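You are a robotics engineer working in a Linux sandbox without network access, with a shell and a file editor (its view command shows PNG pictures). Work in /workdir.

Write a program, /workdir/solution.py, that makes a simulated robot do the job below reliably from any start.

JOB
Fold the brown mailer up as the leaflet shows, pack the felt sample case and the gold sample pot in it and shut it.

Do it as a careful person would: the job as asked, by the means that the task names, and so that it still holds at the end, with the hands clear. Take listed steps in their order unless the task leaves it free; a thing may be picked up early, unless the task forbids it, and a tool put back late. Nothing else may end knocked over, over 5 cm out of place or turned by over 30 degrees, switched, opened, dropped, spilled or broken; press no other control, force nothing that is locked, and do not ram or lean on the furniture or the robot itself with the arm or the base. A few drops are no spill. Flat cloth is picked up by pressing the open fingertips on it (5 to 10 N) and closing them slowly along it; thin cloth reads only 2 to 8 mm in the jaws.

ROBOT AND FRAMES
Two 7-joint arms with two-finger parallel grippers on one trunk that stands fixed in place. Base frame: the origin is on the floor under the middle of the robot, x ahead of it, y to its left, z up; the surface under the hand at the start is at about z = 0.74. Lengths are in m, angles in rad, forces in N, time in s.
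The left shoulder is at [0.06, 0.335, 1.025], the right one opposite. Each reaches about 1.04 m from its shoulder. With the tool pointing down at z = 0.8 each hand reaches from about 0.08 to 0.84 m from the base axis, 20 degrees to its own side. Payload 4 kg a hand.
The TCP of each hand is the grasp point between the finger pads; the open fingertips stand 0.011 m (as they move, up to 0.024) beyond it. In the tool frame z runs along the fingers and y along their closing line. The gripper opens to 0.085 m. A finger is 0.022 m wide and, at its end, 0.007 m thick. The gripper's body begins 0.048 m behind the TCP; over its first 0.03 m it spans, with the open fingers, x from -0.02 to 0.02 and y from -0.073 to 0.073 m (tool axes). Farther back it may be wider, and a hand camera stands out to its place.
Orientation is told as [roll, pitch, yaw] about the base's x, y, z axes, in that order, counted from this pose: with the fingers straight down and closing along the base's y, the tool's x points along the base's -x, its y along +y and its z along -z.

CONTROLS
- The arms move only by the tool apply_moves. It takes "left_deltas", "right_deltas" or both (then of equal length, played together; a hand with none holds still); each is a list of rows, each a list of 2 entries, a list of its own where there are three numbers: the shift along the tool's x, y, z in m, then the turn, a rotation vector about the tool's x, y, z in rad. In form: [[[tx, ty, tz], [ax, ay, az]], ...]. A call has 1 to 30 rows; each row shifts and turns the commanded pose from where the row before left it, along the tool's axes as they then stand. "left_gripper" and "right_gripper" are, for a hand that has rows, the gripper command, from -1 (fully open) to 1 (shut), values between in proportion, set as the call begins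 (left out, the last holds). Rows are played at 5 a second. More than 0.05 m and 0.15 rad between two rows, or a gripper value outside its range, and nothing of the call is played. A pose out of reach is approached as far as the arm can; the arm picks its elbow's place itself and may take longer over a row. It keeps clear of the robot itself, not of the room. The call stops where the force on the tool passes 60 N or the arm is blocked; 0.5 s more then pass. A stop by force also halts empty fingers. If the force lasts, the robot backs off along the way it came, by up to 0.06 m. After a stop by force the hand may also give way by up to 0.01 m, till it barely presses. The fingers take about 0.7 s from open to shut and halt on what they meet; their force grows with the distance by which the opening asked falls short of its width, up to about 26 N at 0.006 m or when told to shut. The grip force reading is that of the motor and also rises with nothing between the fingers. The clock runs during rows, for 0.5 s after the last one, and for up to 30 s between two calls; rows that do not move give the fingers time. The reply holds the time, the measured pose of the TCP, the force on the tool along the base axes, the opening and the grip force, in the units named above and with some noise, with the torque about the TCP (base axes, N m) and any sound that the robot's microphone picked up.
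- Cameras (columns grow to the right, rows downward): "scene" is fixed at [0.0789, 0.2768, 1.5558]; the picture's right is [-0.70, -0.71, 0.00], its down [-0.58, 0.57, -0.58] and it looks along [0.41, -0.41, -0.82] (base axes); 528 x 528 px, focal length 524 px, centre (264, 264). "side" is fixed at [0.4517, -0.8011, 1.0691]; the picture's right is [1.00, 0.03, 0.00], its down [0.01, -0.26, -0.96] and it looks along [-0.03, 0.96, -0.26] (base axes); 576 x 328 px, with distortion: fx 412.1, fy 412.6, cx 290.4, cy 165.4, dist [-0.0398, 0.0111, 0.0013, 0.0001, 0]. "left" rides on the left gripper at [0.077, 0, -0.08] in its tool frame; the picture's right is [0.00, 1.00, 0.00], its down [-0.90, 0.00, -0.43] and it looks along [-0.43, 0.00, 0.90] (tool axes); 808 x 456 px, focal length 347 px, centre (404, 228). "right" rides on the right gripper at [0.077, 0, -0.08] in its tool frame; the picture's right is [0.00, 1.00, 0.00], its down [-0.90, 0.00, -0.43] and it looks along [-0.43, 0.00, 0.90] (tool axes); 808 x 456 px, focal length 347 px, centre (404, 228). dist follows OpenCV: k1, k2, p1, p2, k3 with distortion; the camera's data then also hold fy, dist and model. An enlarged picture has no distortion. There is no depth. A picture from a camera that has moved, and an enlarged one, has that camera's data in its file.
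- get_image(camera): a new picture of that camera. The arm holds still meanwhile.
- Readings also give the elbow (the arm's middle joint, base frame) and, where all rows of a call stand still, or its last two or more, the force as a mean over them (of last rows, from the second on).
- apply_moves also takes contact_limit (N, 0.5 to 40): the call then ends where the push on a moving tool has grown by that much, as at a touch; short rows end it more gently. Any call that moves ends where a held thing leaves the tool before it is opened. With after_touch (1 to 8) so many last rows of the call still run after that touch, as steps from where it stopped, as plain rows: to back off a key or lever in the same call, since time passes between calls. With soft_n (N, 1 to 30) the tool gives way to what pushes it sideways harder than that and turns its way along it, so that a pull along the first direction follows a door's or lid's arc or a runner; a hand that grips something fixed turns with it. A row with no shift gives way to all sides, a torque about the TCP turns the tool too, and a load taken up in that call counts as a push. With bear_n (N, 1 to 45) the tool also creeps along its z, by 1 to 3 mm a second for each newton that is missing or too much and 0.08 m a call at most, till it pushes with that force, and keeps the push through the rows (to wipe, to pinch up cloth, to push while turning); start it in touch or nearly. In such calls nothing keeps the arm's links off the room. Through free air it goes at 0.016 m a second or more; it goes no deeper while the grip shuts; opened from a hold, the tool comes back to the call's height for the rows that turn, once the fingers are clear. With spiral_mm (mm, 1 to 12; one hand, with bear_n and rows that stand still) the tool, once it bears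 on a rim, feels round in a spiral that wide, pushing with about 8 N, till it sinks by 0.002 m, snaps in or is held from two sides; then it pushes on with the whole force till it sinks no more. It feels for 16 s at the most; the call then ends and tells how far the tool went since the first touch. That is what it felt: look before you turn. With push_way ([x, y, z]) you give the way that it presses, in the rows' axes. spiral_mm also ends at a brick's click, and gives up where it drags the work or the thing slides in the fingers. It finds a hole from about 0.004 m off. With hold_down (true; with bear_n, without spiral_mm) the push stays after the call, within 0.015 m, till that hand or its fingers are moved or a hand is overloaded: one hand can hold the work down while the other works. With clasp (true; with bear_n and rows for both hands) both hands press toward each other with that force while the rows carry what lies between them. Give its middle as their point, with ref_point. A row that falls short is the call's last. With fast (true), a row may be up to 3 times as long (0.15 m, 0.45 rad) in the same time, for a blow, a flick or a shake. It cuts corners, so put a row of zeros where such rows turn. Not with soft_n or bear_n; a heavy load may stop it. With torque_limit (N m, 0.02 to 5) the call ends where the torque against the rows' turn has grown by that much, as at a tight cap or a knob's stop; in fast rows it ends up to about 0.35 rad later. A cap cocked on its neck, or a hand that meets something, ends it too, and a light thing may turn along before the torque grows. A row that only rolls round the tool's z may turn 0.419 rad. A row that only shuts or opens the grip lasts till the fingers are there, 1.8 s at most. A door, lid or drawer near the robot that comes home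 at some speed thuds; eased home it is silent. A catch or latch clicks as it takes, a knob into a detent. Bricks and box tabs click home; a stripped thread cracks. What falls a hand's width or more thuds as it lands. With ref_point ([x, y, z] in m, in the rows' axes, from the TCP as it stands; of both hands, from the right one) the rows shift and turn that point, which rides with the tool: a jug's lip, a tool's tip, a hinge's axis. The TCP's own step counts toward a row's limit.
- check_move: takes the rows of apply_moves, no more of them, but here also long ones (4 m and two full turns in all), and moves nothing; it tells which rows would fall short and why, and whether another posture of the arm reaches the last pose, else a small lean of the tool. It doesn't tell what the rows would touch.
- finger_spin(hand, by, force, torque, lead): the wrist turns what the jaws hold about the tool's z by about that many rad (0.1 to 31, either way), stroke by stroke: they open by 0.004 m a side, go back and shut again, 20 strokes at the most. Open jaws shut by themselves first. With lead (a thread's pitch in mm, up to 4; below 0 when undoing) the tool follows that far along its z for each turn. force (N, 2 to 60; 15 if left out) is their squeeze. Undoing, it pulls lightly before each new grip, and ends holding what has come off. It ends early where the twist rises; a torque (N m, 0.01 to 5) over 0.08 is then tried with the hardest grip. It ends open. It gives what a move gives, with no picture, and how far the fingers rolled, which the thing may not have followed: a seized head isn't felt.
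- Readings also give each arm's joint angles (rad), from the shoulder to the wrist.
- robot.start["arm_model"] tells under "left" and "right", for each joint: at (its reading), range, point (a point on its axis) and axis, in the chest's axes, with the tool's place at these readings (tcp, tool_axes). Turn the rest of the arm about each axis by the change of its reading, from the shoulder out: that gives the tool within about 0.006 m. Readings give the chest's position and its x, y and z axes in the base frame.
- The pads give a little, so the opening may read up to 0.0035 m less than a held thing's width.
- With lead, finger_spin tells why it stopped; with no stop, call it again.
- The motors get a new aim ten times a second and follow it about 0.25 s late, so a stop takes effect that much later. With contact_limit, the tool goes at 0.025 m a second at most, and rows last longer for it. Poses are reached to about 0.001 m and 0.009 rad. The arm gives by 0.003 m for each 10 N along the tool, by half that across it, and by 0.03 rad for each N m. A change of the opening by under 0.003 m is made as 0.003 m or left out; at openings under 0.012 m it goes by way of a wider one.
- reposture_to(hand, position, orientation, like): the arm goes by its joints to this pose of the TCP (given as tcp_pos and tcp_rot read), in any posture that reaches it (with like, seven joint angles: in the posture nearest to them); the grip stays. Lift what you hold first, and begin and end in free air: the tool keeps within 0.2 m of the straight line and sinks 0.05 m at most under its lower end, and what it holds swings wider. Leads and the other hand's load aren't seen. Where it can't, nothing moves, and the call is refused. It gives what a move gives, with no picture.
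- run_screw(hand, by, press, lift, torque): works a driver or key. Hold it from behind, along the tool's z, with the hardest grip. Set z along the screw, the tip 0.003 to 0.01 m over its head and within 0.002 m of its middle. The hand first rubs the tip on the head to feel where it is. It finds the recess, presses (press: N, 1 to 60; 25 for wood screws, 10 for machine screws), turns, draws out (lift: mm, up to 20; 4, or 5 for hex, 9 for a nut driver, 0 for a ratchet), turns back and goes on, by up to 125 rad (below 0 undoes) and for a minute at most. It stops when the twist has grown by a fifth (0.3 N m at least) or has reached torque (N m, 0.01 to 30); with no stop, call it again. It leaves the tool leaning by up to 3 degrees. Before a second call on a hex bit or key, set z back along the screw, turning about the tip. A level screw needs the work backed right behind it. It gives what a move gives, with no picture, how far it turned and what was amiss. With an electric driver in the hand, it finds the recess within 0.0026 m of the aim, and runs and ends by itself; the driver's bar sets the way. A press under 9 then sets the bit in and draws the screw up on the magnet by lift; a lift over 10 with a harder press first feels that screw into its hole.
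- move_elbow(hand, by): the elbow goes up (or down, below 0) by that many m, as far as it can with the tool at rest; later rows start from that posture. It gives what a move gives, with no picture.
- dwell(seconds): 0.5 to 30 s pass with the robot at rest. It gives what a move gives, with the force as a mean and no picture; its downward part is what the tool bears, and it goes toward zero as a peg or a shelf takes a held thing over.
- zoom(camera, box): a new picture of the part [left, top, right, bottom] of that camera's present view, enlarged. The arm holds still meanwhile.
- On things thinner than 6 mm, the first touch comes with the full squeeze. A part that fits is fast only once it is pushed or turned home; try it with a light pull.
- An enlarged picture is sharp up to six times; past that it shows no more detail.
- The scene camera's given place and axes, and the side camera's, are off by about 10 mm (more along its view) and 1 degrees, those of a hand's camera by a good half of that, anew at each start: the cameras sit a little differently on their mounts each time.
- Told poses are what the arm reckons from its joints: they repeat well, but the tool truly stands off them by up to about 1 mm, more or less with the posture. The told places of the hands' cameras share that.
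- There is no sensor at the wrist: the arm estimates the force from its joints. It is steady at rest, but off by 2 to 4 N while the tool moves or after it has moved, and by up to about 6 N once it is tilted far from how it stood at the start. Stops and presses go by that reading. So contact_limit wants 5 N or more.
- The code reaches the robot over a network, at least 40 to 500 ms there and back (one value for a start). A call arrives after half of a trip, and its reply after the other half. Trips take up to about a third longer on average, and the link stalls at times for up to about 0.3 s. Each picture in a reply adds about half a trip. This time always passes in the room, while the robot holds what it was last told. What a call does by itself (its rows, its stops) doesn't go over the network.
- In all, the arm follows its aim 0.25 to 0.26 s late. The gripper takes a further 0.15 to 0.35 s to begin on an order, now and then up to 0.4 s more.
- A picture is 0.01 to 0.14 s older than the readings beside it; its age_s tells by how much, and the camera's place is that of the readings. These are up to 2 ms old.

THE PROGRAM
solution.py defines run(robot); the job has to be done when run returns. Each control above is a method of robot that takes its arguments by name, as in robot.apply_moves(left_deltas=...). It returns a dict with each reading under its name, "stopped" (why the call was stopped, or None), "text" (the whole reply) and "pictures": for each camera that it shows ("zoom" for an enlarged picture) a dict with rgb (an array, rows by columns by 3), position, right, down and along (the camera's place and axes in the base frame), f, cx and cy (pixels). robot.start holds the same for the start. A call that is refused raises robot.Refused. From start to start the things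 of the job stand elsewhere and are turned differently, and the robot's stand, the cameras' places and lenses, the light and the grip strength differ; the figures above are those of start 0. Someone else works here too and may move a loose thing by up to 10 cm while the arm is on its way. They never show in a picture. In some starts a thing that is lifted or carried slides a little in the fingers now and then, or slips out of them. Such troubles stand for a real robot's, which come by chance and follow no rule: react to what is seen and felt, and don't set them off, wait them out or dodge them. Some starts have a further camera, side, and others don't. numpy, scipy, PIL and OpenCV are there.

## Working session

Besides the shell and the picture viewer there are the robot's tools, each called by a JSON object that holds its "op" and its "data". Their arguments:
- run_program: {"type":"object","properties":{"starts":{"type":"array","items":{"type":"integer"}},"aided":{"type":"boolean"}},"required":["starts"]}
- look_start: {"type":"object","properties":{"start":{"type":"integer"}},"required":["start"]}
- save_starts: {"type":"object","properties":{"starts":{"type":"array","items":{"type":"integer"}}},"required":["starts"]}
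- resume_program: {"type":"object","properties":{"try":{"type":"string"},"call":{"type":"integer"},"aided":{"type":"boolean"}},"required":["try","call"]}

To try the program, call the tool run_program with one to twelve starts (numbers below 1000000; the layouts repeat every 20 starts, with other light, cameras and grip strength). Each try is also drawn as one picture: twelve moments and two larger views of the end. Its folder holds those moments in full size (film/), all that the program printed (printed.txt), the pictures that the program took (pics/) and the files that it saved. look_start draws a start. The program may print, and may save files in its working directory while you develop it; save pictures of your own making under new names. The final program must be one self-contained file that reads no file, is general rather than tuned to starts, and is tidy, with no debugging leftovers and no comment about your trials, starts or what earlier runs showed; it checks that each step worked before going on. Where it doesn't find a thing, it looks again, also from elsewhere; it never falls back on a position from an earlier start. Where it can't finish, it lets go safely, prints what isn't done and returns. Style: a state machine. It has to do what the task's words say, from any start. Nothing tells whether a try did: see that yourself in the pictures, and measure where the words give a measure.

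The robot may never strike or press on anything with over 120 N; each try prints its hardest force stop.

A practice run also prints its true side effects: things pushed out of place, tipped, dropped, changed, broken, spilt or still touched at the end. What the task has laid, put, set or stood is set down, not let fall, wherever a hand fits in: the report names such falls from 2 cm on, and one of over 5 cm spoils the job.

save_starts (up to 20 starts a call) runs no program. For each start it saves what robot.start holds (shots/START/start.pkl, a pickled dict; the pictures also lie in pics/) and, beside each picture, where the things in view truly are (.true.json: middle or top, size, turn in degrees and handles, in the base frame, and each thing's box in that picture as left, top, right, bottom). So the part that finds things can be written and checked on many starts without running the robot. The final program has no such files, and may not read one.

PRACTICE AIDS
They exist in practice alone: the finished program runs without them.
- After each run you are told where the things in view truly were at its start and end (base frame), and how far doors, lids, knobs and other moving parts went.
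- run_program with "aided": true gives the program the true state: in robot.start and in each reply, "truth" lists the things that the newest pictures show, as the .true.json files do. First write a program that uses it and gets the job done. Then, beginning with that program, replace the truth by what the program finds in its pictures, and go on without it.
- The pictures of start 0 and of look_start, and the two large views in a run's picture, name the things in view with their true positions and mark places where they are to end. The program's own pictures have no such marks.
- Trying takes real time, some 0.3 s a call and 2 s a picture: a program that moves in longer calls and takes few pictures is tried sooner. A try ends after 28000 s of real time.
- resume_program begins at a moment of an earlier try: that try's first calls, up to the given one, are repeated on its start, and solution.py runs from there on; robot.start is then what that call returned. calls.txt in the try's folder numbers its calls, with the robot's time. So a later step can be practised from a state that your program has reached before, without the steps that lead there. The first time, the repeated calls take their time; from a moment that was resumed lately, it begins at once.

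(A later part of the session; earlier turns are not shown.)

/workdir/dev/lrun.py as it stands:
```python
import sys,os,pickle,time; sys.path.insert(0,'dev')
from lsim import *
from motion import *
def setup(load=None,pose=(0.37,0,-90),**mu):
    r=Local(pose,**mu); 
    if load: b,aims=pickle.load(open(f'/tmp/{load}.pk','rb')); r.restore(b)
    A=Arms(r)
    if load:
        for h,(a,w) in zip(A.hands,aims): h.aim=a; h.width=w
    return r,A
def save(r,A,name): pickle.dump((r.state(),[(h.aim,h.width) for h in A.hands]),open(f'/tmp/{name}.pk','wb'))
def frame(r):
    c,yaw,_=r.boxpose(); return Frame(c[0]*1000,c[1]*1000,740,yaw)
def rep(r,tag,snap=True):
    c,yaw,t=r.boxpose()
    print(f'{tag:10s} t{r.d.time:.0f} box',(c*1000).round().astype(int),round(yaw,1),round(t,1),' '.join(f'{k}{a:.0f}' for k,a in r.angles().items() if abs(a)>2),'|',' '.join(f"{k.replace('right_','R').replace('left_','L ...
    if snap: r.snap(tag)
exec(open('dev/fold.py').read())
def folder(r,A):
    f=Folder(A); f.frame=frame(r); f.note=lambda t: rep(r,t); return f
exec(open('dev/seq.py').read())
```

```bash
cd /workdir; cat dev/lsim.py dev/ik.py; cat dev/l1.py dev/l45.py
```

```text
"""Local stand-in: hinged blank + two floating hands, same calls as the real robot."""
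import numpy as np, mujoco, cv2, pickle
from scipy.spatial import ConvexHull
from scipy.spatial.transform import Rotation as Rot
from PIL import Image
from ik import Arm
R0=np.diag([-1.,1,-1]); T=2.8; ZT=0.74
def mx(p): return [(-x,y) for x,y in p]
def my(p): return [(x,-y) for x,y in p]
def rect(x0,x1,y0,y1): return [(x0,y0),(x1,y0),(x1,y1),(x0,y1)]
EAR=[(90,59.5),(138,59.5),(141.5,62.5),(141.5,96.3),(117.5,110.6),(90,112.8)]
WING=[(82.1,118),(88,118),(100,123),(117,139),(133,163),(133,200),(82.1,218.5)]
TUCK=[(-80,225),(80,225),(80,258),(74,272),(60,277.5),(-60,277.5),(-74,272),(-80,258)]
# name: parent, pivot, axis, outline, crease length
P={'front':('base',(0,-56.5),(-1,0),rect(-90,90,-115.1,-56.5),180),
   'back':('base',(0,56.5),(1,0),rect(-90,90,56.5,115.7),180),
   'lid':('back',(0,115.7),(1,0),rect(-83.5,83.5,115.7,225),167),
   'tuck':('lid',(0,225),(1,0),TUCK,160)}
for s,f,k in(('r',lambda p:p,1),('l',mx,-1)):
    P[s+'fe']=('front',(90*k,0),(0,-k),f(my(EAR)),54); P[s+'be']=('back',(90*k,0),(0,-k),f(EAR),54)
    P[s+'wing']=('lid',(82.1*k,0),(0,-k),f(WING),100)
    P[s+'out']=('base',(93.2*k,0),(0,-k),f(rect(93.2,152.3,-57.3,57.3)),113)
    P[s+'top']=(s+'out',(152.3*k,0),(0,-k),f(rect(152.3,159.1,-53,53)),106)
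    P[s+'in']=(s+'top',(159.1*k,0),(0,-k),f([(159.1,-53),(216.3,-52),(216.3,52),(159.1,53)]),106)
NAMES=list(P)
def v(a): return ' '.join(f'{x/1000:.6f}' for x in np.ravel(a))
def build(mu):
    meshes=[]; 
    def mesh(pts):
        meshes.append(f'<mesh name="m{len(meshes)}" vertex="{v(pts)}"/>'); return f'm{len(meshes)-1}'
    def slab(o): return mesh([(x,y,z) for x,y in o for z in(-T/2,T/2)])
    def body(n):
        par,pv,ax,o,L=P[n]; k=0.86*L/1000
        return (f'<body name="{n}"><joint name="{n}" pos="{v([*pv,0])}" axis="{ax[0]} {ax[1]} 0" stiffness="{k}" damping="{k*0.03}" frictionloss="{k*0.03}" armature="4e-5" range="-178 178" solreffriction="0.004 1" solimpfriction="0.99 0.999 0.001"/>'
                f'<geom class="card" type="mesh" mesh="{slab(o)}"/>'+''.join(body(c) for c in P if P[c][0]==n)+'</body>')
    box=f'<body name="base" pos="0.45 0 0.7414"><joint type="free" name="base" armature="0"/><geom class="card" type="mesh" mesh="{slab(rect(-93.2,93.2,-56.5,56.5))}"/>'+''.join(body(c) for c in P if P[c][0]=='base')+'</body>'
    def prism(yz,hx,k=1): return mesh([(x,k*y,z) for y,z in yz for x in(-hx,hx)])
    def cyl(r,z0,z1): return mesh([(r*np.cos(a),r*np.sin(a),z) for a in np.arange(12)*np.pi/6 for z in(z0,z1)])
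    def cub(x0,x1,y,z0,z1): return mesh([(x,yy,z) for x in(x0,x1) for yy in(-y,y) for z in(z0,z1)])
    hands='';eq='';act=''
    for i,h in enumerate(('left','right')):
        ct=2<<i; g=lambda m,nm,cl='hand': f'<geom name="{h}_{nm}" class="{cl}" type="mesh" mesh="{m}" contype="{ct}" conaffinity="{7-ct}"/>'
        cam=mesh([(82+a*.9*12+c*-.43*12,b*12,-101+a*.43*12+c*.9*12) for a in(-1,1) for b in(-1,1) for c in(-1,1)])
        s=f'<body name="{h}" pos="0.4 {0.3-0.6*i} 1.1" gravcomp="1"><freejoint name="{h}"/><inertial pos="0 0 0" mass="3" diaginertia=".03 .03 .03"/><site name="{h}"/>'
        s+=g(prism([(-20,-50),(20,-50),(42,-82),(37,-101),(-37,-101),(-42,-82)],15),'palm')+g(cyl(38.5,-101,-310),'body')+g(cub(-55,-32,14,-123,-84),'block')+g(cam,'cam')+g(cub(37,79,45,-171,-135),'bump')
        s+=g(mesh([(x,y,z+d) for x,z in((37,-122),(74,-107)) for y in(-6,6) for d in(-5,5)]),'strut')
        for j,k in enumerate((1,-1)):
            J=lambda nm,y,z: f'<joint name="{h}{nm}{j}" pos="{v([0,k*y,z])}" axis="{k} 0 0" armature="0.002" damping="0.02"/><inertial pos="0 0 0" mass=".02" diaginertia="1e-5 1e-5 1e-5"/>'
            s+=f'<body gravcomp="1">{J("k",13.2,-77.5)}'+g(prism([(8,-73),(17,-83),(55,-37),(46,-29)],17,k),f'knuckle{j}')
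            s+=f'<body gravcomp="1">{J("f",50.2,-33.5)}'+g(cub(0,0,0,0,0) if 0 else mesh([(x,k*y,z) for x in(-11,11) for y in(42.7,49.4) for z in(-26.5,11)]),f'pad{j}','pad')
            s+=g(prism([(48,-30),(55.7,-30),(55.7,0),(54,4.5),(48,4.5)],7.5,k),f'back{j}')+g(prism([(44,-36),(55.7,-26),(70,-34),(72,-44),(62,-46),(46,-40)],11,k),f'foll{j}')+'</body></body>'
            s+=f'<body gravcomp="1">{J("d",30.6,-83.5)}'+g(prism([(56,-93),(68,-94),(75,-38),(63,-36)],13.5,k),f'coup{j}')+'</body>'
            sr='solref="0.004 1" solimp="0.99 0.999 0.001"'
            eq+=f'<joint joint1="{h}f{j}" joint2="{h}k{j}" polycoef="0 -1 0 0 0" {sr}/><joint joint1="{h}d{j}" joint2="{h}k{j}" {sr}/>'
        eq+=f'<joint joint1="{h}k0" joint2="{h}k1" {sr}/>'
        hands+=s+f'</body><body name="{h}m" mocap="true"><site name="{h}m"/></body>'
        act+=f'<position name="{h}g" joint="{h}k0" kp="55" kv="0.6" forcerange="-2.9 2.9"/>'
    items=f'<body name="case" pos="0.5 0.4 0.7485"><freejoint name="case"/><geom name="case" type="box" size=".029 .021 .0085" mass="0.03" conaffinity="7"/></body><body name="pot" pos="0.5 -0.4 0.7485"><freejoint name="pot"/><geom name="pot" type="cylinder" size=".022 .0085" mass="0.03" conaffinity="7"/></body>'
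    return f'''<mujoco><option timestep="0.001" integrator="implicitfast" cone="elliptic" impratio="10"/>
<default><geom solref="0.003 1" solimp="0.97 0.995 0.0005" friction="{mu['table']} 0.002 0.0001"/>
<default class="card"><geom density="190" friction="{mu['card']} 0.002 0.0001" conaffinity="7"/></default>
<default class="hand"><geom priority="1" friction="{mu['hand']} 0.002 0.0001"/></default><default class="pad"><geom priority="2" friction="{mu['pad']} 0.002 0.0001"/></default></default>
<asset>{''.join(meshes)}</asset><worldbody><geom name="table" type="plane" pos="0 0 0.74" size="2 2 1" conaffinity="7"/>{box}{hands}{items}</worldbody><equality>{eq}</equality><actuator>{act}</actuator></mujoco>'''
def qof(w): return np.arctan2(37,44)-np.arcsin((37-(85.4-w)/2)/57.49)
def wof(q): return 85.4-2*(37-57.49*np.sin(np.arctan2(37,44)-q))
class Refused(Exception): pass
class Local:
    Refused=Refused
    def __init__(s,pose=(0.45,0,-90),**mu):
        s.mu=dict(dict(M=1.05,soft=0.8,card=0.4,table=0.45,hand=0.5,pad=0.7),**mu)
        s.m=m=mujoco.MjModel.from_xml_string(build(s.mu)); s.d=d=mujoco.MjData(m)
        s.qa=np.array([m.joint(n).qposadr[0] for n in NAMES]); s.acc=np.zeros(len(NAMES)); s.ji=np.array([m.joint(n).id for n in NAMES]); s.len=np.array([P[n][4] for n in NAMES])/1000
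        a=np.radians(pose[2]); d.qpos[:7]=[pose[0],pose[1],0.7414,np.cos(a/2),0,0,np.sin(a/2)]
        s.cmd={'left':(np.array([0.45,0.13,1.05]),R0),'right':(np.array([0.45,-0.3,1.05]),R0)}
        s.aim=dict(s.cmd); s.grip={'left':85.4,'right':85.4}; s.gw=dict(s.grip); s.gd={'left':0,'right':0}
        for h,(p,R) in s.cmd.items():
            a=m.joint(h).qposadr[0]; d.qpos[a:a+7]=[*p,*Rot.from_matrix(R).as_quat(scalar_first=True)]
        s.arm={h:Arm(h) for h in s.cmd}; s.kin={}; s.F={h:np.zeros(3) for h in s.cmd}; s.log={}; s.frames=[]; s.latched={'l':False,'r':False}; s.trace=[]
        s.bid={h:m.body(h).id for h in s.cmd}; s.dof={h:m.joint(h).dofadr[0] for h in s.cmd}
        for h in s.cmd: m.dof_damping[s.dof[h]:s.dof[h]+6]=[220,220,220,2.5,2.5,2.5]
        for h in s.cmd:
            A=s.arm[h]; c,C,_,_=A.fk(A.q)
            for t in np.linspace(0,1,10): A.follow(c+t*(s.cmd[h][0]-c),R0)
        mujoco.mj_forward(m,d); s.start=s.reply(None); s.every=0; s.next=0
        s.gname=[m.geom(i).name or m.body(m.geom_bodyid[i]).name for i in range(m.ngeom)]
    def state(s): return pickle.dumps((s.d,s.m.qpos_spring.copy(),s.acc,s.cmd,s.aim,s.grip,s.gw,s.latched,s.arm))
    def restore(s,b):
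        d,q,s.acc,s.cmd,s.aim,s.grip,s.gw,s.latched,s.arm=pickle.loads(b); mujoco.mj_copyData(s.d,s.m,d); s.m.qpos_spring[:]=q; s.start=s.reply(None)
    def pose(s,h): return s.d.xpos[s.bid[h]].copy(),s.d.xmat[s.bid[h]].reshape(3,3).copy()
    def tick(s):
        m,d=s.m,s.d
        for i,h in enumerate(s.cmd):
            p,R=s.pose(h); q,Q=s.aim[h]
            s.F[h]=F=R@((R.T@(q-p))*[1700,1700,2300]); E=Q@R.T
            d.xfrc_applied[s.bid[h]]=[*F,*(33*0.5*np.array([E[2,1]-E[1,2],E[0,2]-E[2,0],E[1,0]-E[0,1]]))]
            if s.gd[h]>0: s.gd[h]-=0.005
            else: s.gw[h]+=np.clip(s.grip[h]-s.gw[h],-0.6,0.6)
            d.ctrl[i]=qof(s.gw[h])
        mujoco.mj_step(m,d,5)
        q=d.qpos[s.qa]; s.acc=np.maximum(s.acc,abs(q)); y=np.maximum(0.227,0.13+0.425*s.acc)
        s.sg=np.where(abs(q)>=s.acc-1e-9,np.sign(q),getattr(s,'sg',np.ones(len(q)))); yr=np.maximum(0.227,0.6*y); m.qpos_spring[s.qa]=np.clip(m.qpos_spring[s.qa],q-np.where(s.sg>0,y,yr),q+np.where(s.sg>0,yr,y))
        m.jnt_stiffness[s.ji]=s.len*s.mu['M']*np.interp(s.acc,[0.227,1.2,2.1],[1,s.mu['soft'],s.mu['soft']*0.85])/y
        a=s.angles()
        for k in 'lr':
            if not s.latched[k] and a[k+'out']>84 and a[k+'top']>80 and abs(a[k+'out']+a[k+'top']+a[k+'in']-270)<3.5:
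                s.latched[k]=True; s.heard='heard: click, click'; s.log['CLICK']=1
            if s.latched[k]:
                for n in('out','top','in'): j=m.joint(k+n); m.qpos_spring[j.qposadr[0]]=np.pi/2; m.jnt_stiffness[j.id]=3; m.dof_damping[j.dofadr[0]]=0.03
        if int(d.time*200)%10==0:
            f=np.zeros(6)
            for i in range(d.ncon):
                a,b=sorted((s.gname[d.contact.geom[i][0]],s.gname[d.contact.geom[i][1]]),key=lambda n:not n.startswith(('left','right')))
                if a.startswith(('left_','right_')):
                    mujoco.mj_contactForce(m,d,i,f); s.log[a+':'+b]=max(s.log.get(a+':'+b,0),f[0])
        if s.every and d.time>=s.next: s.snap(); s.next=d.time+s.every
    def put(s,**ang):
        for n,a in ang.items():
            i=NAMES.index(n); s.d.qpos[s.qa[i]]=s.m.qpos_spring[s.qa[i]]=np.radians(a); s.acc[i]=np.radians(abs(a)/0.575+13) if a else 0
    def angles(s): return dict(zip(NAMES,np.degrees(s.d.qpos[s.qa])))
    def boxpose(s):
        R=s.d.xmat[1].reshape(3,3); return s.d.xpos[1].copy(),np.degrees(np.arctan2(R[1,0],R[0,0])),np.degrees(np.arccos(min(1,R[2,2])))
    def reply(s,stop):
        r={'stopped':stop,'text':getattr(s,'heard',''),'time':round(s.d.time,2)}; s.heard=''
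        for h in s.cmd:
            p,R=s.pose(h); r[h+'_tcp_pos']=p.round(4).tolist(); r[h+'_tcp_rot']=Rot.from_matrix(R@R0).as_euler('xyz').round(3).tolist()
            r[h+'_elbow']=s.arm[h].fk(s.arm[h].q)[2][3].tolist(); r[h+'_joint angles']=s.arm[h].q.tolist(); r[h+'_ft_force']=(-s.F[h]).round(1).tolist(); r[h+'_gripper_width']=round(wof(s.d.joint(h+'k0').qpos[0])/1000,4)
        return r
    def move_elbow(s,hand,by):
        A=s.arm[hand]; A.follow(*s.cmd[hand]); z=A.P[3][2]
        while (A.P[3][2]-z)/by<1 and A.swivel(np.array([0,0,np.sign(by)])): pass
        return s.dwell(1)
    def reposture_to(s,hand,position,orientation,like):
        A=s.arm[hand]; A.q=np.array(like,float); A.follow(*s.cmd[hand],n=30,k0=0)
        return s.dwell(1)
    def dwell(s,seconds):
        for _ in range(int(seconds*200)): s.tick()
        return s.reply(None)
    def apply_moves(s,left_deltas=None,right_deltas=None,left_gripper=None,right_gripper=None,contact_limit=None,bear_n=None,hold_down=None,push_way=None):
        rows={h:r for h,r in(('left',left_deltas),('right',right_deltas)) if r}
        for h,g in(('left',left_gripper),('right',right_gripper)):
            if g is not None and h in rows: s.grip[h]=85.4*(1-g)/2-(4 if g>0.99 else 0); s.gd[h]=0.15
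        F0={h:s.F[h].copy() for h in rows}; stop=None
        for i in range(len(next(iter(rows.values())))):
            a={}
            for h,r in rows.items():
                t,w=np.array(r[i][0]),np.array(r[i][1])
                if np.linalg.norm(t)>0.05 or np.linalg.norm(w)>(0.419 if np.linalg.norm([*t*10,*w[:2]])<1e-6 else 0.15): raise Refused('row too long')
                p,R=s.cmd[h]; a[h]=(p,R@t,R,Rot.from_rotvec(w/40).as_matrix()); s.cmd[h]=(p+R@t,R@Rot.from_rotvec(w).as_matrix())
            for h in rows:
                A=s.arm[h]; e=A.follow(*s.cmd[h]); H=h[0].upper()
                for k,val,bad in(('miss',e*1000,2),('reach',np.linalg.norm(A.P[5]-A.P[1])*1000,715),('q6',abs(np.degrees(A.q[5])),110),('q7',abs(np.degrees(A.q[6])),168),('near',300-A.P[5][0]*1000,100),('min',300-np.linalg.norm(A.P[5]-A.P[1])*1000,45),('elb',max(A.P[3][1],A.P[5][1])*1000,350)):
                    if val>bad:
                        if k=='miss' and val>s.kin.get(H+k,0): s.missq=np.degrees(A.q).round()
                        s.kin[H+k]=max(s.kin.get(H+k,0),val)
            n=40 if not contact_limit else int(max(40,max(np.linalg.norm(x[1]) for x in a.values())/0.025*200))
            for k in range(1,n+1):
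                for h,(p,t,R,dR) in a.items():
                    s.aim[h]=(p+t*k/n,s.aim[h][1]@dR if k<=40 else s.aim[h][1])
                s.tick()
                for h in rows:
                    Fc=s.F[h]-220*s.d.qvel[s.dof[h]:s.dof[h]+3]
                    if (contact_limit and k>10 and np.linalg.norm(Fc-F0[h])>contact_limit) or (np.linalg.norm(Fc)>60 and np.linalg.norm(s.d.qvel[s.dof[h]:s.dof[h]+3])<0.03): stop='contact' if contact_limit else 'force passed its limit'
                if stop: break
            if stop:
                for h in rows: s.cmd[h]=s.pose(h)
            s.aim=dict(s.cmd)
            if stop: break
        if bear_n:
            for _ in range(300):
                for h in rows:
                    p,R=s.cmd[h]; u=R@np.array(push_way or [0,0,1.]); s.cmd[h]=s.aim[h]=(p+u*np.clip((bear_n-s.F[h]@u)*0.002,-.02,.02)*0.005,R)
                s.tick()
        for _ in range(100): s.tick()
        return s.reply(stop)
    def draw(s,az,el,size=(420,340),scale=1100,at=(0,20,70)):
        m,d=s.m,s.d; W,H=size; c,yaw,_=s.boxpose(); B=Rot.from_euler('z',getattr(s,'vyaw',yaw),degrees=True).as_matrix()
        az,el=np.radians([az,el]); fw=B@np.array([-np.sin(az)*np.cos(el),np.cos(az)*np.cos(el),-np.sin(el)]); rt=B@np.array([np.cos(az),np.sin(az),0]); dn=np.cross(fw,rt)
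        V=np.stack([rt,dn,fw]); o=np.array([c[0],c[1],ZT])+B@np.array(at)/1000
        img=np.full((H,W,3),235,np.uint8); zb=np.full((H,W),9.,'f')
        if not hasattr(s,'hull'):
            s.hull={}
            for g in range(1,m.ngeom):
                if m.geom_type[g]==7: k=m.geom_dataid[g]; p=m.mesh_vert[m.mesh_vertadr[k]:m.mesh_vertadr[k]+m.mesh_vertnum[k]].astype(float)
                elif m.geom_type[g]==6: p=np.array([(x,y,z) for x in(-1,1) for y in(-1,1) for z in(-1,1)])*m.geom_size[g]
                else: p=np.array([(.022*np.cos(a),.022*np.sin(a),z) for a in np.arange(12)*np.pi/6 for z in(-.0085,.0085)])
                h=ConvexHull(p); F={}
                for f,e in zip(h.simplices,h.equations): F.setdefault(tuple(e[:3].round(2)+0),set()).update(f)
                s.hull[g]=(p,[(np.array(n),list(i)) for n,i in F.items()])
        X,Y=np.meshgrid(np.arange(W,dtype='f'),np.arange(H,dtype='f'))
        for g,(p,faces) in s.hull.items():
            R=V@d.geom_xmat[g].reshape(3,3); q=p@R.T+V@(d.geom_xpos[g]-o); nm=s.gname[g]
            col=np.array((120,150,230) if nm.startswith('left') else (120,210,130) if nm.startswith('right') else (230,60,60) if nm in('pot','case') else (225,170,110))*(1.15 if 'pad' in nm else 1)
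            uv=q[:,:2]*scale+[W/2,H/2]
            for n,i in faces:
                n=R@n
                if n[2]>-0.02: continue
                poly=cv2.convexHull((uv[i]*16).astype('i')); x,y,w,h=cv2.boundingRect(poly//16); x0,y0,x1,y1=max(x,0),max(y,0),min(x+w+1,W),min(y+h+1,H)
                if x1<=x0 or y1<=y0: continue
                k=np.zeros((y1-y0,x1-x0),np.uint8); pp=poly-np.array([x0*16,y0*16],'i'); cv2.fillConvexPoly(k,pp,2,8,4); cv2.polylines(k,[pp],True,1,1,8,4)
                z=np.clip(q[i[0],2]-(n[0]*(X[y0:y1,x0:x1]-uv[i[0],0])+n[1]*(Y[y0:y1,x0:x1]-uv[i[0],1]))/scale/n[2],q[i,2].min(),q[i,2].max())
                ok=(k>0)&(z<zb[y0:y1,x0:x1]+1e-4); zb[y0:y1,x0:x1][ok]=z[ok]
                img[y0:y1,x0:x1][ok]=np.clip(col*(0.55-0.45*n[2])*np.where(k[ok]==1,0.45,1)[:,None],0,255)
        return img
    views=[(35,30)]; kw={}
    def snap(s,tag=''):
        for az,el in s.views:
            im=s.draw(az,el,**s.kw); cv2.putText(im,f'{s.d.time:.1f} {tag}',(4,14),0,0.45,(0,0,0)); s.frames.append(im)
    def sheet(s,name='t.png',cols=4):
        f=s.frames+[s.frames[0]*0]*(-len(s.frames)%cols)
        Image.fromarray(np.vstack([np.hstack(f[i:i+cols]) for i in range(0,len(f),cols)])).save(name); s.frames=[]
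if __name__=='__main__':
    import time
    r=Local(); t=time.time(); r.apply_moves(right_deltas=[[[0,0.03,0.025],[0,0,0]]]*8,right_gripper=1,left_deltas=[[[0,-0.02,0.025],[0,0,0.1]]]*8); print(time.time()-t,r.d.time,r.reply(None),r.m.body_subtreemass[1])
    r.views=[(35,30),(0,0),(90,0),(0,89)]; r.snap(); r.sheet()
import numpy as np,pickle
from scipy.spatial.transform import Rotation as Rot
AM=pickle.load(open('/workdir/shots/0/start.pkl','rb'))['arm_model']
def rod(a,t):
    K=np.array([[0,-a[2],a[1]],[a[2],0,-a[0]],[-a[1],a[0],0]]); return np.eye(3)+np.sin(t)*K+(1-np.cos(t))*K@K
class Arm:
    def __init__(s,h):
        m=AM[h]; s.at=np.array(m['at']); s.q=s.at.copy(); s.rng=np.array(m['range']); s.pt=np.array(m['point'])+[0,0,1.025]; s.ax=np.array(m['axis']); s.ax/=np.linalg.norm(s.ax,axis=1)[:,None]
        s.tcp=np.array(m['tcp'])+[0,0,1.025]; s.R=Rot.from_matrix(np.array(m['tool_axes'])).as_matrix()
    def fk(s,q):
        R=np.eye(3);t=np.zeros(3);P=[];A=[]
        for i in range(7):
            P.append(R@s.pt[i]+t);A.append(R@s.ax[i]); r=rod(s.ax[i],q[i]-s.at[i]); t=t+R@(s.pt[i]-r@s.pt[i]); R=R@r
        return R@s.tcp+t,R@s.R,np.array(P),np.array(A)
    def follow(s,p,R,n=6,k0=0.1):
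        for k in range(n):
            c,C,P,A=s.fk(s.q); J=np.vstack([np.cross(A,c-P).T,0.3*A.T]); e=np.r_[p-c,0.3*Rot.from_matrix(R@C.T).as_rotvec()]
            lo,hi=s.q-s.rng[:,0],s.rng[:,1]-s.q
            g=np.maximum(0.45-lo,0)-np.maximum(0.45-hi,0)
            W=np.ones(7)
            for _ in range(2):
                Jw=J*W; Ji=Jw.T@np.linalg.inv(Jw@Jw.T+1e-5*np.eye(6)); dq=W*(Ji@e+(np.eye(7)-Ji@Jw)@g*k0*(k>0 or 0)*(s.moving if k else 0))
                W[(s.q+dq<s.rng[:,0])|(s.q+dq>s.rng[:,1])]=0
            if k==0: s.moving=min(1.2,np.linalg.norm(e)/0.01)
            s.q=np.clip(s.q+np.clip(dq,-.2,.2),*s.rng.T)
        c,C,P,A=s.fk(s.q); s.P=P
        return np.linalg.norm(p-c)+0.3*Rot.from_matrix(R@C.T).magnitude()
    def swivel(s,d):
        c,C,P,A=s.fk(s.q); J=np.vstack([np.cross(A,c-P).T,0.3*A.T]); n=np.linalg.svd(J)[2][-1]
        v=np.cross(A[:3],P[3]-P[:3]).T@n[:3]; q=s.q.copy()
        s.q=s.q+n*0.03*np.sign(v@d); r=s.rng; s.rng=r*[[2,2]]; s.rng[3]=[-1,4]; s.follow(c,C,3,0); s.rng=r
        if (s.q<r[:,0]).any() or (s.q>r[:,1]).any() or (s.P[3]-P[3])@d<=0: s.q=q; s.P=P; return False
        return True
from lrun import *
import sys
r,A=setup(pose=(0.42,0,-100)); L,R=A.hands; f=folder(r,A)
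r.views=[(60,25)]; r.kw=dict(scale=800,at=(0,60,110)); loc=lambda:frame(r)
try:
    phase1(f,A,L,R,loc,float(sys.argv[1]),-55); save(r,A,'p1')
finally: r.sheet(cols=5)
from lrun import *
import json,glob
def truth(s):
    T={}
    for f in glob.glob(f'shots/{s}/**/*.true.json',recursive=True):
        for t in json.load(open(f))['things']: T[t['name']]=t
    return [(t['centre'][0]*1000,t['centre'][1]*1000,t['yaw']) for t in(T['felt sample case'],T['gold sample pot'])]
for s in map(int,sys.argv[1:]):
    r,A=setup('p4'); L,R=A.hands; f=folder(r,A); c,p=truth(s); print('start',s,c,p)
    for n,t in(('case',c),('pot',p)):
        r.d.joint(n).qpos[:]=[t[0]/1000,t[1]/1000,.7486,cos(t[2]/2),0,0,sin(t[2]/2)]
    r.views=[(40,35)]; r.kw=dict(scale=1100,at=(0,20,70)); loc=lambda:frame(r)
    try:
        f.park({R:BACK}); phase5(f,A,L,R,loc,lambda:c,lambda:p); f.park({R:BACK}); f.note('end'); save(r,A,'p45')
        print([frame(r).local(r.d.joint(n).qpos[:3]*1000).round() for n in('case','pot')])
    finally: r.sheet(cols=5)
```

```bash
cd /workdir; cat dev/t1.py dev/t2.py; echo ----; cat dev/s2.py dev/s3.py dev/s4.py; echo ---; cat dev/l5.py dev/l6.py dev/l4.py; ls runs | tail -15; ls /tmp/*.pk
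```

```text
def trial(d,f,A,L,R):
    d.half=200; F=d.frame(); pot=np.array(d.T['gold sample pot']['centre'])*1000
    even=F.origin[1]>-35; f.precrease=lambda h:(h.side>0)==even; print('precrease right',even)
    y=max(-55,pot[1]+(295 if 330<pot[0]<520 else 250))
    phase1(f,A,L,R,d.frame,345,y); d.sheet('s1.png')
    d.half=130
    phase2(f,A,L,R,d.frame,455,y); d.sheet('s2.png')
    phase3(f,A,L,R,d.frame); d.sheet('s3.png')
    phase4(f,A,L,R,d.frame)
def trial(d,f,A,L,R):
    d.half=130; loc=d.frame; note=f.note; f.note=lambda t:None
    f.frame=loc(); f.raise_side(L); f.roll_side(L); f.seat_tabs(L,R); f.note=note
    d.half=150
    f.park({R:BACK}); f.frame=loc(); f.clamp(L); f.carry(L,Frame(465,-55,740,-90)); f.unclamp(L); f.frame=loc()
    phase5(f,A,L,R,loc,lambda:(491,345,49),lambda:(426,-306,153)); f.park({R:BACK}); d.sheet('s1.png')
    print({k:(v['centre'],v.get('yaw')) for k,v in d.T.items() if 'sample' in k})
    f.frame=loc(); f.clamp(L); f.frame=loc(); f.fold_wing(R)
    f.clamp(R); f.unclamp(L); f.frame=loc(); f.fold_wing(L); f.unclamp(R); f.clamp(L); f.frame=loc()
    f.park({R:OUTWARD}); f.fold_tuck(R); d.sheet('s2.png')
    A.travel({R:f.at(R,(150,-20,260),OUTWARD)}); f.unclamp(L); f.frame=loc(); f.back_stop(L); f.note('stop'); f.shut_lid(R)
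    d.robot.dwell(seconds=5); f.note('later')
----
exec(open('dev/s1.py').read().split("if __name__")[0])
k=4; xs=np.arange(-20,230,1/k); ys=np.arange(290,-125,-1/k); X,Y=np.meshgrid(xs,ys); acc=np.zeros(X.shape); n=acc+1e-6; cal={}
for s in(0,1,2,3,7,15,19):
    D,C,V=load(s); T=TP[s]*[1000,1000,180/np.pi]; F=Fit(V[:8],T,{},{},list(C.values())); cal[s]=({h:(c.mount,c.card) for h,c in C.items()},F.pose)
    fr=Frame(*F.pose[:2],740,F.pose[2])
    for v in V[:8]:
      for sg in(1,-1):
        p=v.project(fr.world(np.dstack([sg*X,Y,X*0+2.0]))); c=sample(v.card,p); ok=np.isfinite(c)&(sample(np.float32(v.lit),p,0)>.9)&(c>-.5)&(c<1.6)
        acc+=np.where(ok,c,0); n+=ok
pickle.dump(cal,open('/tmp/cal.pk','wb'))
im=cv2.cvtColor(np.clip(acc/n*180+30,0,255).astype('uint8'),cv2.COLOR_GRAY2RGB)
for nm,(_,_,_,o) in PANELS.items(): cv2.polylines(im,[np.int32([((x+20)*k,(290-y)*k) for x,y in o])],True,(255,0,0),1)
for g in range(-20,231,10): im[:12 if g%50 else 30,min((g+20)*k,999)]=(0,255,0)
for g in range(-120,290,10): im[(290-g)*k,:12 if g%50 else 30]=(0,255,0)
Image.fromarray(np.rot90(im)).save('t.png')
exec(open('dev/s1.py').read().split("if __name__")[0])
cal=pickle.load(open('/tmp/cal.pk','rb')); ims=[]
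for s in(0,1,2,3,7,15,19):
    D,C,V=load(s)
    for h,c in C.items(): c.mount=cal[s][0][h][0]
    T={t['name']:t for d in D for t in d[3]}; tc,tp=[np.array([*np.array(T[k]['centre'][:2])*1000,T[k]['yaw']]) for k in('felt sample case','gold sample pot')]
    F=Frame(tc[0],tc[1],0,tc[2]); v=V[8]; red,yel=np.moveaxis(v.tint-v.camera.card,2,0)
    for o in patches(v,(yel>.17)&(red<.2)&(red>-.15),17): m,sd,a=cv2.minAreaRect(o); print('  field',F.local((*m,0)).round(1),np.round(sd,1))
    w=lambda e:str(np.r_[e[:2],(e[2]+90)%180-90].round().astype(int))
    print(s,'case',*[w(r-tc) if (r:=find_case(v)) is not None else '-' for v in V]); print('  pot',*[(r-tp)[:2].round().astype(int) if (r:=find_pot(v)) is not None else '-' for v in V])
    ch=Chart(V[:8],cal[s][1],[tc,tp]); im=cv2.applyColorMap(np.uint8(np.clip(ch.room*2,0,255)),cv2.COLORMAP_VIRIDIS)[...,::-1].copy(); im[ch.room==0]=0
    for p in(tc,tp,cal[s][1]): cv2.circle(im,[int(q) for q in ch.index(p[:2])[::-1]],4,(255,0,0),-1)
    im[::20,::2]=128; im[::2,10::20]=128
    ims.append(cv2.resize(im[::-1,::-1],None,fx=1.8,fy=1.8,interpolation=cv2.INTER_NEAREST))
ims+=[ims[0]*0]*2; Image.fromarray(np.vstack([np.hstack(ims[i:i+3]) for i in(0,3,6)])).save('t.png')
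exec(open('dev/s1.py').read().split("if __name__")[0])
import json,glob,os
ims=[]; L,R=Hand('left'),Hand('right')
for s in range(20):
    T={t['name']:t for f in glob.glob(f'shots/{s}/pics/*.true.json') for t in json.load(open(f))['things']}
    tc,tp=[np.array([*np.array(T[k]['centre'][:2])*1000,T[k]['yaw']]) for k in('felt sample case','gold sample pot')]; m=TP[s]*[1000,1000,180/np.pi]
    if os.path.exists(f'runs/036_start{s}/views.pkl'): D,C,V=load(s); V=V[:8]
    else:
        P=pickle.load(open(f'shots/{s}/start.pkl','rb'))['pictures']; C={h:Camera() for h in('left','right')}; V=[View(P[h],C[h]) for h in C]
        for v in V: v.camera.learn_card([v])
    Fit(V,m,{},{},list(C.values())); ch=Chart(V,m,[tc,tp]); a,b=ch.places(); sw=ch.swept(m,a,b)
    im=np.zeros((*ch.SIZE,3),'uint8'); im[ch.room>0]=(90,140,90); im[sw==0]+=np.uint8((110,50,0)); o=[]
    for t,r,ot,h in((tc,36,tp,L),(tp,22,tc,R)):
        cv2.circle(im,[int(q) for q in ch.index(t[:2])[::-1]],r//5,(255,255,255),-1); g=sw[ch.index(t[:2])]-r; o.append(round(g))
        if g<10: p=ch.parking(sw,t,r,ot,h); o.append((p.astype(int).tolist(),round(ch.margin[ch.index(p)]))); cv2.circle(im,[int(q) for q in ch.index(p)[::-1]],r//5,(255,0,0),-1)
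    print(s,len(V),ch.near,a.pose[:2],b.pose[0],o); im=cv2.resize(im[::-1,::-1],None,fx=1.35,fy=1.35); cv2.putText(im,str(s),(3,18),0,.6,(255,255,0),2); ims.append(im)
Image.fromarray(np.vstack([np.hstack(ims[i:i+4]) for i in range(0,20,4)])).save('t.png')
---
from lrun import *
r,A=setup('p4'); L,R=A.hands; f=folder(r,A)
r.views=[(40,25)]; r.kw=dict(scale=1100,at=(0,20,120)); loc=lambda:frame(r)
try:
    f.park({R:BACK}); f.frame=loc(); f.clamp(L); f.note('clamp'); f.fold_wing(R)
    f.clamp(R); f.unclamp(L); f.note('clamp'); f.fold_wing(L); f.unclamp(R); f.clamp(L)
    f.park({R:OUTWARD}); save(r,A,'p5'); f.fold_tuck(R); save(r,A,'p6')
finally: r.sheet(cols=6)
from lrun import *
r,A=setup('p6'); L,R=A.hands; f=folder(r,A)
r.views=[(90,3)]; r.kw=dict(scale=1300,at=(0,10,110)); loc=lambda:frame(r)
try:
    A.travel({R:f.at(R,(150,-20,260),OUTWARD)}); f.unclamp(L); f.back_stop(L); f.note('stop'); f.shut_lid(R); save(r,A,'p7')
finally: r.sheet(cols=5)
from lrun import *
r,A=setup('p3'); L,R=A.hands; f=folder(r,A)
r.views=[(0,20)]; r.kw=dict(scale=1000,at=(0,0,110)); loc=lambda:frame(r)
try:
    phase4(f,A,L,R,loc); save(r,A,'p4')
finally: r.sheet(cols=6)
032_start14
032_start17
033_start14
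034_start14
035_start14
036_start0
036_start1
036_start15
036_start16
036_start17
036_start19
036_start2
036_start3
036_start5
036_start7
/tmp/cal.pk
/tmp/ears.pk
/tmp/p1.pk
/tmp/p2.pk
/tmp/p3.pk
/tmp/p4.pk
/tmp/p45.pk
/tmp/p5.pk
/tmp/p6.pk
/tmp/p7.pk
/tmp/sides.pk
/tmp/walls.pk
```

```bash
cd /workdir; cat runs/032_start14/printed.txt | bash /tmp/flt | cut -c1-190 | head -120
```

```text
frame [466.4 -17.7 -96.6]
precrease right True
frame [466.4 -17.7 -96.6]
slid      #12 t18 [0.355, -0.008, 0.742] -93.0 0  L[5,-2,8]w0e[4,-1,5] R[-1,0,13]w0e[2,1,4] E115
frame [353.8  -8.  -93.2]
frame [353.7  -8.  -93.1]
lifted    #25 t36 [0.359, -0.01, 0.741] -93.0 0 front61 L[-1,3,30]w86e[4,-1,-1] R[-6,-5,2]w86e[-4,-1,1] E182
lifted    #32 t48 [0.354, -0.009, 0.741] -94.0 0 front28 tuck62 L[-4,2,32]w86e[-3,-1,0] R[8,-6,6]w86e[7,-4,5] E91
pinched   #37 t54 [0.354, -0.009, 0.741] -94.0 0 front28 tuck78 L[-4,2,32]w86e[-3,-1,0] R[4,-2,2]w3e[1,0,2] E90
swung     #45 t70 [0.352, -0.009, 0.742] -94.0 1 back126 front28 lid7 tuck-28 L[-2,1,31]w52e[1,0,-1] R[0,3,2]w3e[-1,1,0] E185
let go    #49 t76 [0.353, -0.009, 0.742] -94.0 0 back59 front28 tuck4 L[-2,1,31]w52e[1,0,-1] R[0,0,0]w40e[-1,0,-1] E178
behind    #51 t81 [0.353, -0.009, 0.742] -94.0 0 back59 front28 tuck4 L[-2,1,32]w52e[1,0,-1] R[0,0,0]w0e[0,0,-1] E178
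creased   #58 t90 [0.352, -0.009, 0.741] -94.0 0 back163 front28 lbe-76 rbe-76 L[-2,1,31]w52e[1,0,-1] R[11,-9,34]w0e[13,-1,19] E178
back      #61 t96 [0.352, -0.009, 0.742] -94.0 0 back92 lbe-37 rbe-37 L[-2,1,31]w52e[1,0,-1] R[-1,-2,0]w0e[0,1,-1] E178
  # 62 stopped in row 3 (left hand): the held thing left the tool; the commanded pose is now the measured one
frame [352.1  -9.  -93.6]
slid      #72 t113 [0.439, -0.013, 0.742] -91.0 0 lbe-37 rbe-37 L[-2,1,10]w0e[1,0,5] R[-6,-2,11]w0e[-2,0,5] E216
frame [439.7 -13.  -90.4]
slid      #81 t123 [0.453, -0.011, 0.742] -90.0 0 lbe-37 rbe-37 L[-5,0,12]w0e[-2,0,5] R[-5,-2,10]w0e[-1,0,4] E138
frame [454.  -11.3 -90. ]
frame [453.8 -11.2 -90. ]
behind    #93 t140 [0.454, -0.012, 0.741] -90.0 0 back86 front27 lbe-37 rbe-37 L[-5,8,33]w0e[0,0,-1] R[0,-1,1]w0e[0,1,0] E412
creased   #101 t151 [0.456, -0.012, 0.741] -89.0 0 back86 front162 lbe-37 lfe-79 rbe-37 rfe-79 L[-2,6,31]w0e[1,-1,-1] R[-7,2,26]w0e[0,6,15] E370
front     #104 t154 [0.456, -0.013, 0.741] -89.0 0 back86 front93 lbe-37 lfe-43 rbe-37 rfe-43 L[-2,6,31]w0e[2,-1,-1] R[0,0,-2]w0e[0,0,0] E370
frame [455.2 -12.1 -89.2]
ear       #114 t170 [0.455, -0.012, 0.741] -89.0 0 back84 front93 lbe-37 lfe-43 rbe129 rfe-43 L[-5,8,33]w0e[0,0,-1] R[0,-3,0]w0e[-1,-1,1] E375
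ear       #119 t182 [0.456, -0.013, 0.741] -89.0 0 back84 front83 lbe-37 lfe-43 rbe66 rfe138 L[-4,6,33]w0e[0,-1,-1] R[0,-3,-1]w0e[1,0,1] E371
ears      #121 t184 [0.456, -0.013, 0.741] -89.0 0 back84 front83 lbe-37 lfe-43 rbe66 rfe73 L[-4,6,32]w0e[0,-1,-1] R[0,-1,0]w0e[0,1,0] E371
frame [455.6 -12.7 -89.2]
lifted    #127 t193 [0.456, -0.013, 0.741] -89.0 0 back84 front83 lbe-37 lfe-43 rbe66 rfe73 rin62 L[-4,6,32]w0e[0,0,0] R[-3,-13,17]w86e[0,-6,7] E371
pinched   #132 t200 [0.456, -0.013, 0.741] -89.0 0 back84 front83 lbe-37 lfe-43 rbe66 rfe73 rin72 rout6 rtop12 L[-4,6,32]w0e[0,0,0] R[1,-2,0]w3e[1,1,0] E371
raised    #134 t204 [0.455, -0.014, 0.742] -90.0 1 back78 front82 lbe-36 lfe-42 rin-12 rtop-3 L[-4,4,33]w0e[0,-1,1] R[3,-4,-11]w3e[-1,-1,-7] E371
  # 136 stopped in row 6 (right hand): the held thing left the tool; the commanded pose is now the measured one
regrip    #139 t210 [0.455, -0.014, 0.741] -90.0 0 back82 front82 lbe-35 lfe-42 rin-5 L[-4,4,31]w0e[0,0,0] R[0,-4,1]w3e[1,0,1] E371
bent      #141 t213 [0.455, -0.014, 0.741] -90.0 0 back82 front82 lbe-35 lfe-42 rbe66 rfe73 rin10 rout18 rtop73 L[-4,3,31]w0e[0,0,0] R[0,-7,4]w3e[0,-2,1] E371
let go    #143 t217 [0.456, -0.014, 0.741] -90.0 0 back80 front82 lbe-35 lfe-42 rbe72 rfe74 rin11 rtop37 L[-4,3,31]w0e[0,0,0] R[0,-4,0]w40e[1,1,0] E371
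roll      #146 t221 [0.456, -0.014, 0.741] -90.0 0 back80 front82 lbe-35 lfe-42 rbe72 rfe74 rin11 rout36 rtop37 L[-4,3,31]w0e[0,0,0] R[0,-2,-1]w48e[0,1,-1] E371
roll      #148 t223 [0.456, -0.014, 0.741] -90.0 0 back80 front82 lbe-35 lfe-42 rbe80 rfe81 rin22 rout54 rtop51 L[-4,3,31]w0e[0,0,0] R[0,-1,1]w48e[0,0,0] E371
roll      #150 t225 [0.456, -0.014, 0.741] -90.0 0 back80 front82 lbe-35 lfe-42 rbe86 rfe86 rin29 rout74 rtop61 L[-4,3,31]w0e[0,0,0] R[1,-3,1]w48e[0,1,0] E371
roll      #152 t226 [0.456, -0.014, 0.741] -90.0 0 back80 front82 lbe-35 lfe-42 rin29 rtop61 L[-4,3,31]w0e[0,0,0] R[1,-2,1]w48e[0,1,0] E371
roll      #154 t228 [0.456, -0.015, 0.741] -90.0 0 back80 front82 lbe-35 lfe-42 rbe93 rin40 rtop67 L[-3,3,31]w0e[0,0,0] R[0,-4,1]w42e[0,0,0] E371
roll      #156 t230 [0.456, -0.015, 0.741] -90.0 0 back81 front82 lbe-35 lfe-42 rbe94 rin69 rtop72 L[-4,3,31]w0e[0,0,0] R[-1,-4,5]w30e[0,0,2] E371
  # 157 stopped in row 2 (right hand): the held thing left the tool; the commanded pose is now the measured one
roll      #159 t233 [0.456, -0.015, 0.741] -90.0 0 back82 front82 lbe-35 lfe-42 rin96 rtop70 L[-3,3,31]w0e[0,0,0] R[0,-5,3]w18e[0,-1,2] E371
  # 160 stopped in row 5 (right hand): the held thing left the tool; the commanded pose is now the measured one
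nudge     #162 t236 [0.456, -0.015, 0.741] -90.0 0 back82 front82 lbe-35 lfe-42 rin105 rtop70 L[-3,3,31]w0e[0,0,0] R[0,2,5]w17e[0,3,2] E371
  # 163 stopped in row 3 (right hand): the held thing left the tool; the commanded pose is now the measured one
nudge     #165 t238 [0.456, -0.015, 0.741] -90.0 0 back82 front82 lbe-35 lfe-42 rin111 rtop68 L[-3,3,31]w0e[0,0,0] R[0,0,2]w14e[0,0,0] E371
  # 166 stopped in row 3 (right hand): the held thing left the tool; the commanded pose is now the measured one
nudge     #168 t240 [0.456, -0.015, 0.741] -90.0 0 back82 front82 lbe-35 lfe-42 rin112 rtop68 L[-3,3,31]w0e[0,0,0] R[0,-4,-1]w14e[0,-1,0] E371
press     #174 t248 [0.455, -0.014, 0.741] -89.0 0 back82 front82 lbe-35 rin104 rtop71 tuck4 L[-2,1,17]w0e[2,-1,10] R[0,-3,-2]w14e[0,0,0] E459
shut      #177 t251 [0.455, -0.014, 0.742] -89.0 0 back83 front83 lbe-35 rin110 rtop70 tuck4 L[-2,4,16]w0e[2,0,9] R[-1,-5,0]w9e[0,-1,0] E460
open      #179 t253 [0.456, -0.014, 0.743] -90.0 1 back83 front83 lbe-35 rin106 rtop73 tuck4 L[-2,3,15]w0e[2,0,9] R[0,-3,0]w14e[0,0,0] E459
press     #181 t254 [0.456, -0.014, 0.743] -90.0 1 back83 front83 lbe-35 rin102 rtop77 tuck4 L[-1,3,19]w0e[2,-1,11] R[0,-3,-1]w14e[0,0,0] E461
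  # 182 heard: click, click
shut      #184 t256 [0.456, -0.014, 0.742] -90.0 0 back86 front87 lbe-35 rin100 rtop80 tuck4 L[-1,3,18]w0e[2,0,11] R[0,-4,0]w9e[0,-2,0] E462
open      #186 t258 [0.471, -0.017, 0.743] -99.0 1 back88 front88 lbe-35 rin98 rtop81 tuck4 L[1,4,0]w0e[2,1,-1] R[-1,-4,-1]w14e[0,-1,0] E457
free      #191 t265 [0.469, -0.016, 0.741] -98.0 0 back88 front88 lbe-35 rin98 rtop81 tuck4 L[-2,0,0]w0e[1,-1,0] R[2,-1,-1]w26e[0,-1,0] E453
frame [469.1 -16.  -97.5]
frame [469.  -16.6 -97.4]
ear       #206 t293 [0.469, -0.017, 0.741] -97.0 0 back88 front88 lbe133 lfe-42 rin98 rtop81 L[-1,4,-2]w0e[-1,-1,0] R[-4,-4,33]w0e[0,1,-2] E411
ear       #210 t304 [0.469, -0.016, 0.741] -97.0 0 back88 front88 lbe67 lfe150 rin98 rtop81 L[2,2,-1]w0e[0,0,0] R[-4,-4,33]w0e[1,1,-2] E155
ears      #212 t306 [0.469, -0.016, 0.741] -97.0 0 back88 front88 lfe76 rin98 rtop81 L[0,1,0]w0e[0,-1,0] R[-4,-3,32]w0e[1,1,-2] E119
frame [469.5 -16.3 -97.3]
lifted    #218 t315 [0.47, -0.016, 0.741] -97.0 0 back88 front88 lbe67 lfe76 lin60 rin98 rtop81 L[-2,13,16]w86e[2,8,6] R[-3,-3,32]w0e[0,0,0] E81
pinched   #223 t321 [0.47, -0.016, 0.741] -97.0 0 back88 front88 lbe67 lfe76 lin73 lout5 ltop12 rin98 rtop81 L[3,-1,1]w3e[1,-1,-1] R[-4,-3,32]w0e[0,0,0] E129
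raised    #225 t324 [0.469, -0.015, 0.743] -97.0 1 back87 front87 lin-11 lout85 ltop-3 rin98 rtop81 L[2,2,-11]w3e[0,3,-4] R[-6,-4,34]w0e[0,1,1] E135
let go    #228 t330 [0.469, -0.014, 0.741] -97.0 0 back87 front88 lfe82 lin12 rin98 rtop81 L[0,1,0]w48e[-1,0,-1] R[-4,-2,31]w0e[0,2,0] E93
roll      #231 t334 [0.469, -0.014, 0.741] -97.0 0 back87 front88 lin12 lout38 rin98 rtop81 L[1,1,1]w48e[0,1,0] R[-4,-2,31]w0e[0,2,0] E175
roll      #233 t336 [0.469, -0.014, 0.741] -97.0 0 back88 front88 lfe83 lin14 lout43 rin98 rtop81 L[-2,2,0]w48e[0,1,-1] R[-4,-1,30]w0e[0,2,0] E169
roll      #235 t338 [0.469, -0.014, 0.741] -97.0 0 back88 front88 lbe86 lfe86 lin11 lout62 rin98 rtop81 L[1,7,4]w48e[2,3,1] R[-3,-2,31]w0e[0,2,0] E162
roll      #237 t339 [0.469, -0.014, 0.741] -97.0 0 back88 front88 lin-37 ltop3 rin98 rtop81 L[1,12,19]w48e[4,7,9] R[-3,-2,30]w0e[0,2,0] E154
roll      #239 t341 [0.469, -0.014, 0.741] -97.0 0 back88 front88 lin-28 ltop7 rin98 rtop81 L[11,10,25]w42e[10,7,14] R[-3,-2,30]w0e[0,2,0] E127
roll      #241 t342 [0.469, -0.014, 0.742] -96.0 0 back88 front88 lin-80 ltop57 rin98 rtop81 L[18,11,45]w29e[15,12,23] R[-4,-2,31]w0e[0,2,0] E89
roll      #243 t344 [0.468, -0.014, 0.742] -95.0 0 back88 front88 lin-120 ltop101 rin98 rtop81 L[21,7,50]w20e[15,10,25] R[-5,-1,33]w0e[0,2,0] E52
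  # 244 stopped in row 5 (left hand): the force on the tool passed its limit at 60 N (the readings are from after the stop); the commanded pose is now the measured one
TROUBLE stopped in row 5 (left hand): the force on the tool passed its limit at 60 N (the readings are from after the stop); the commanded pose is now the measured one
trouble   #245 t346 [0.47, -0.016, 0.742] -96.0 0 back88 front88 lin-83 lout79 rin98 rtop81 L[3,2,10]w17e[0,0,0] R[-1,-2,3]w0e[0,0,0] E28
```

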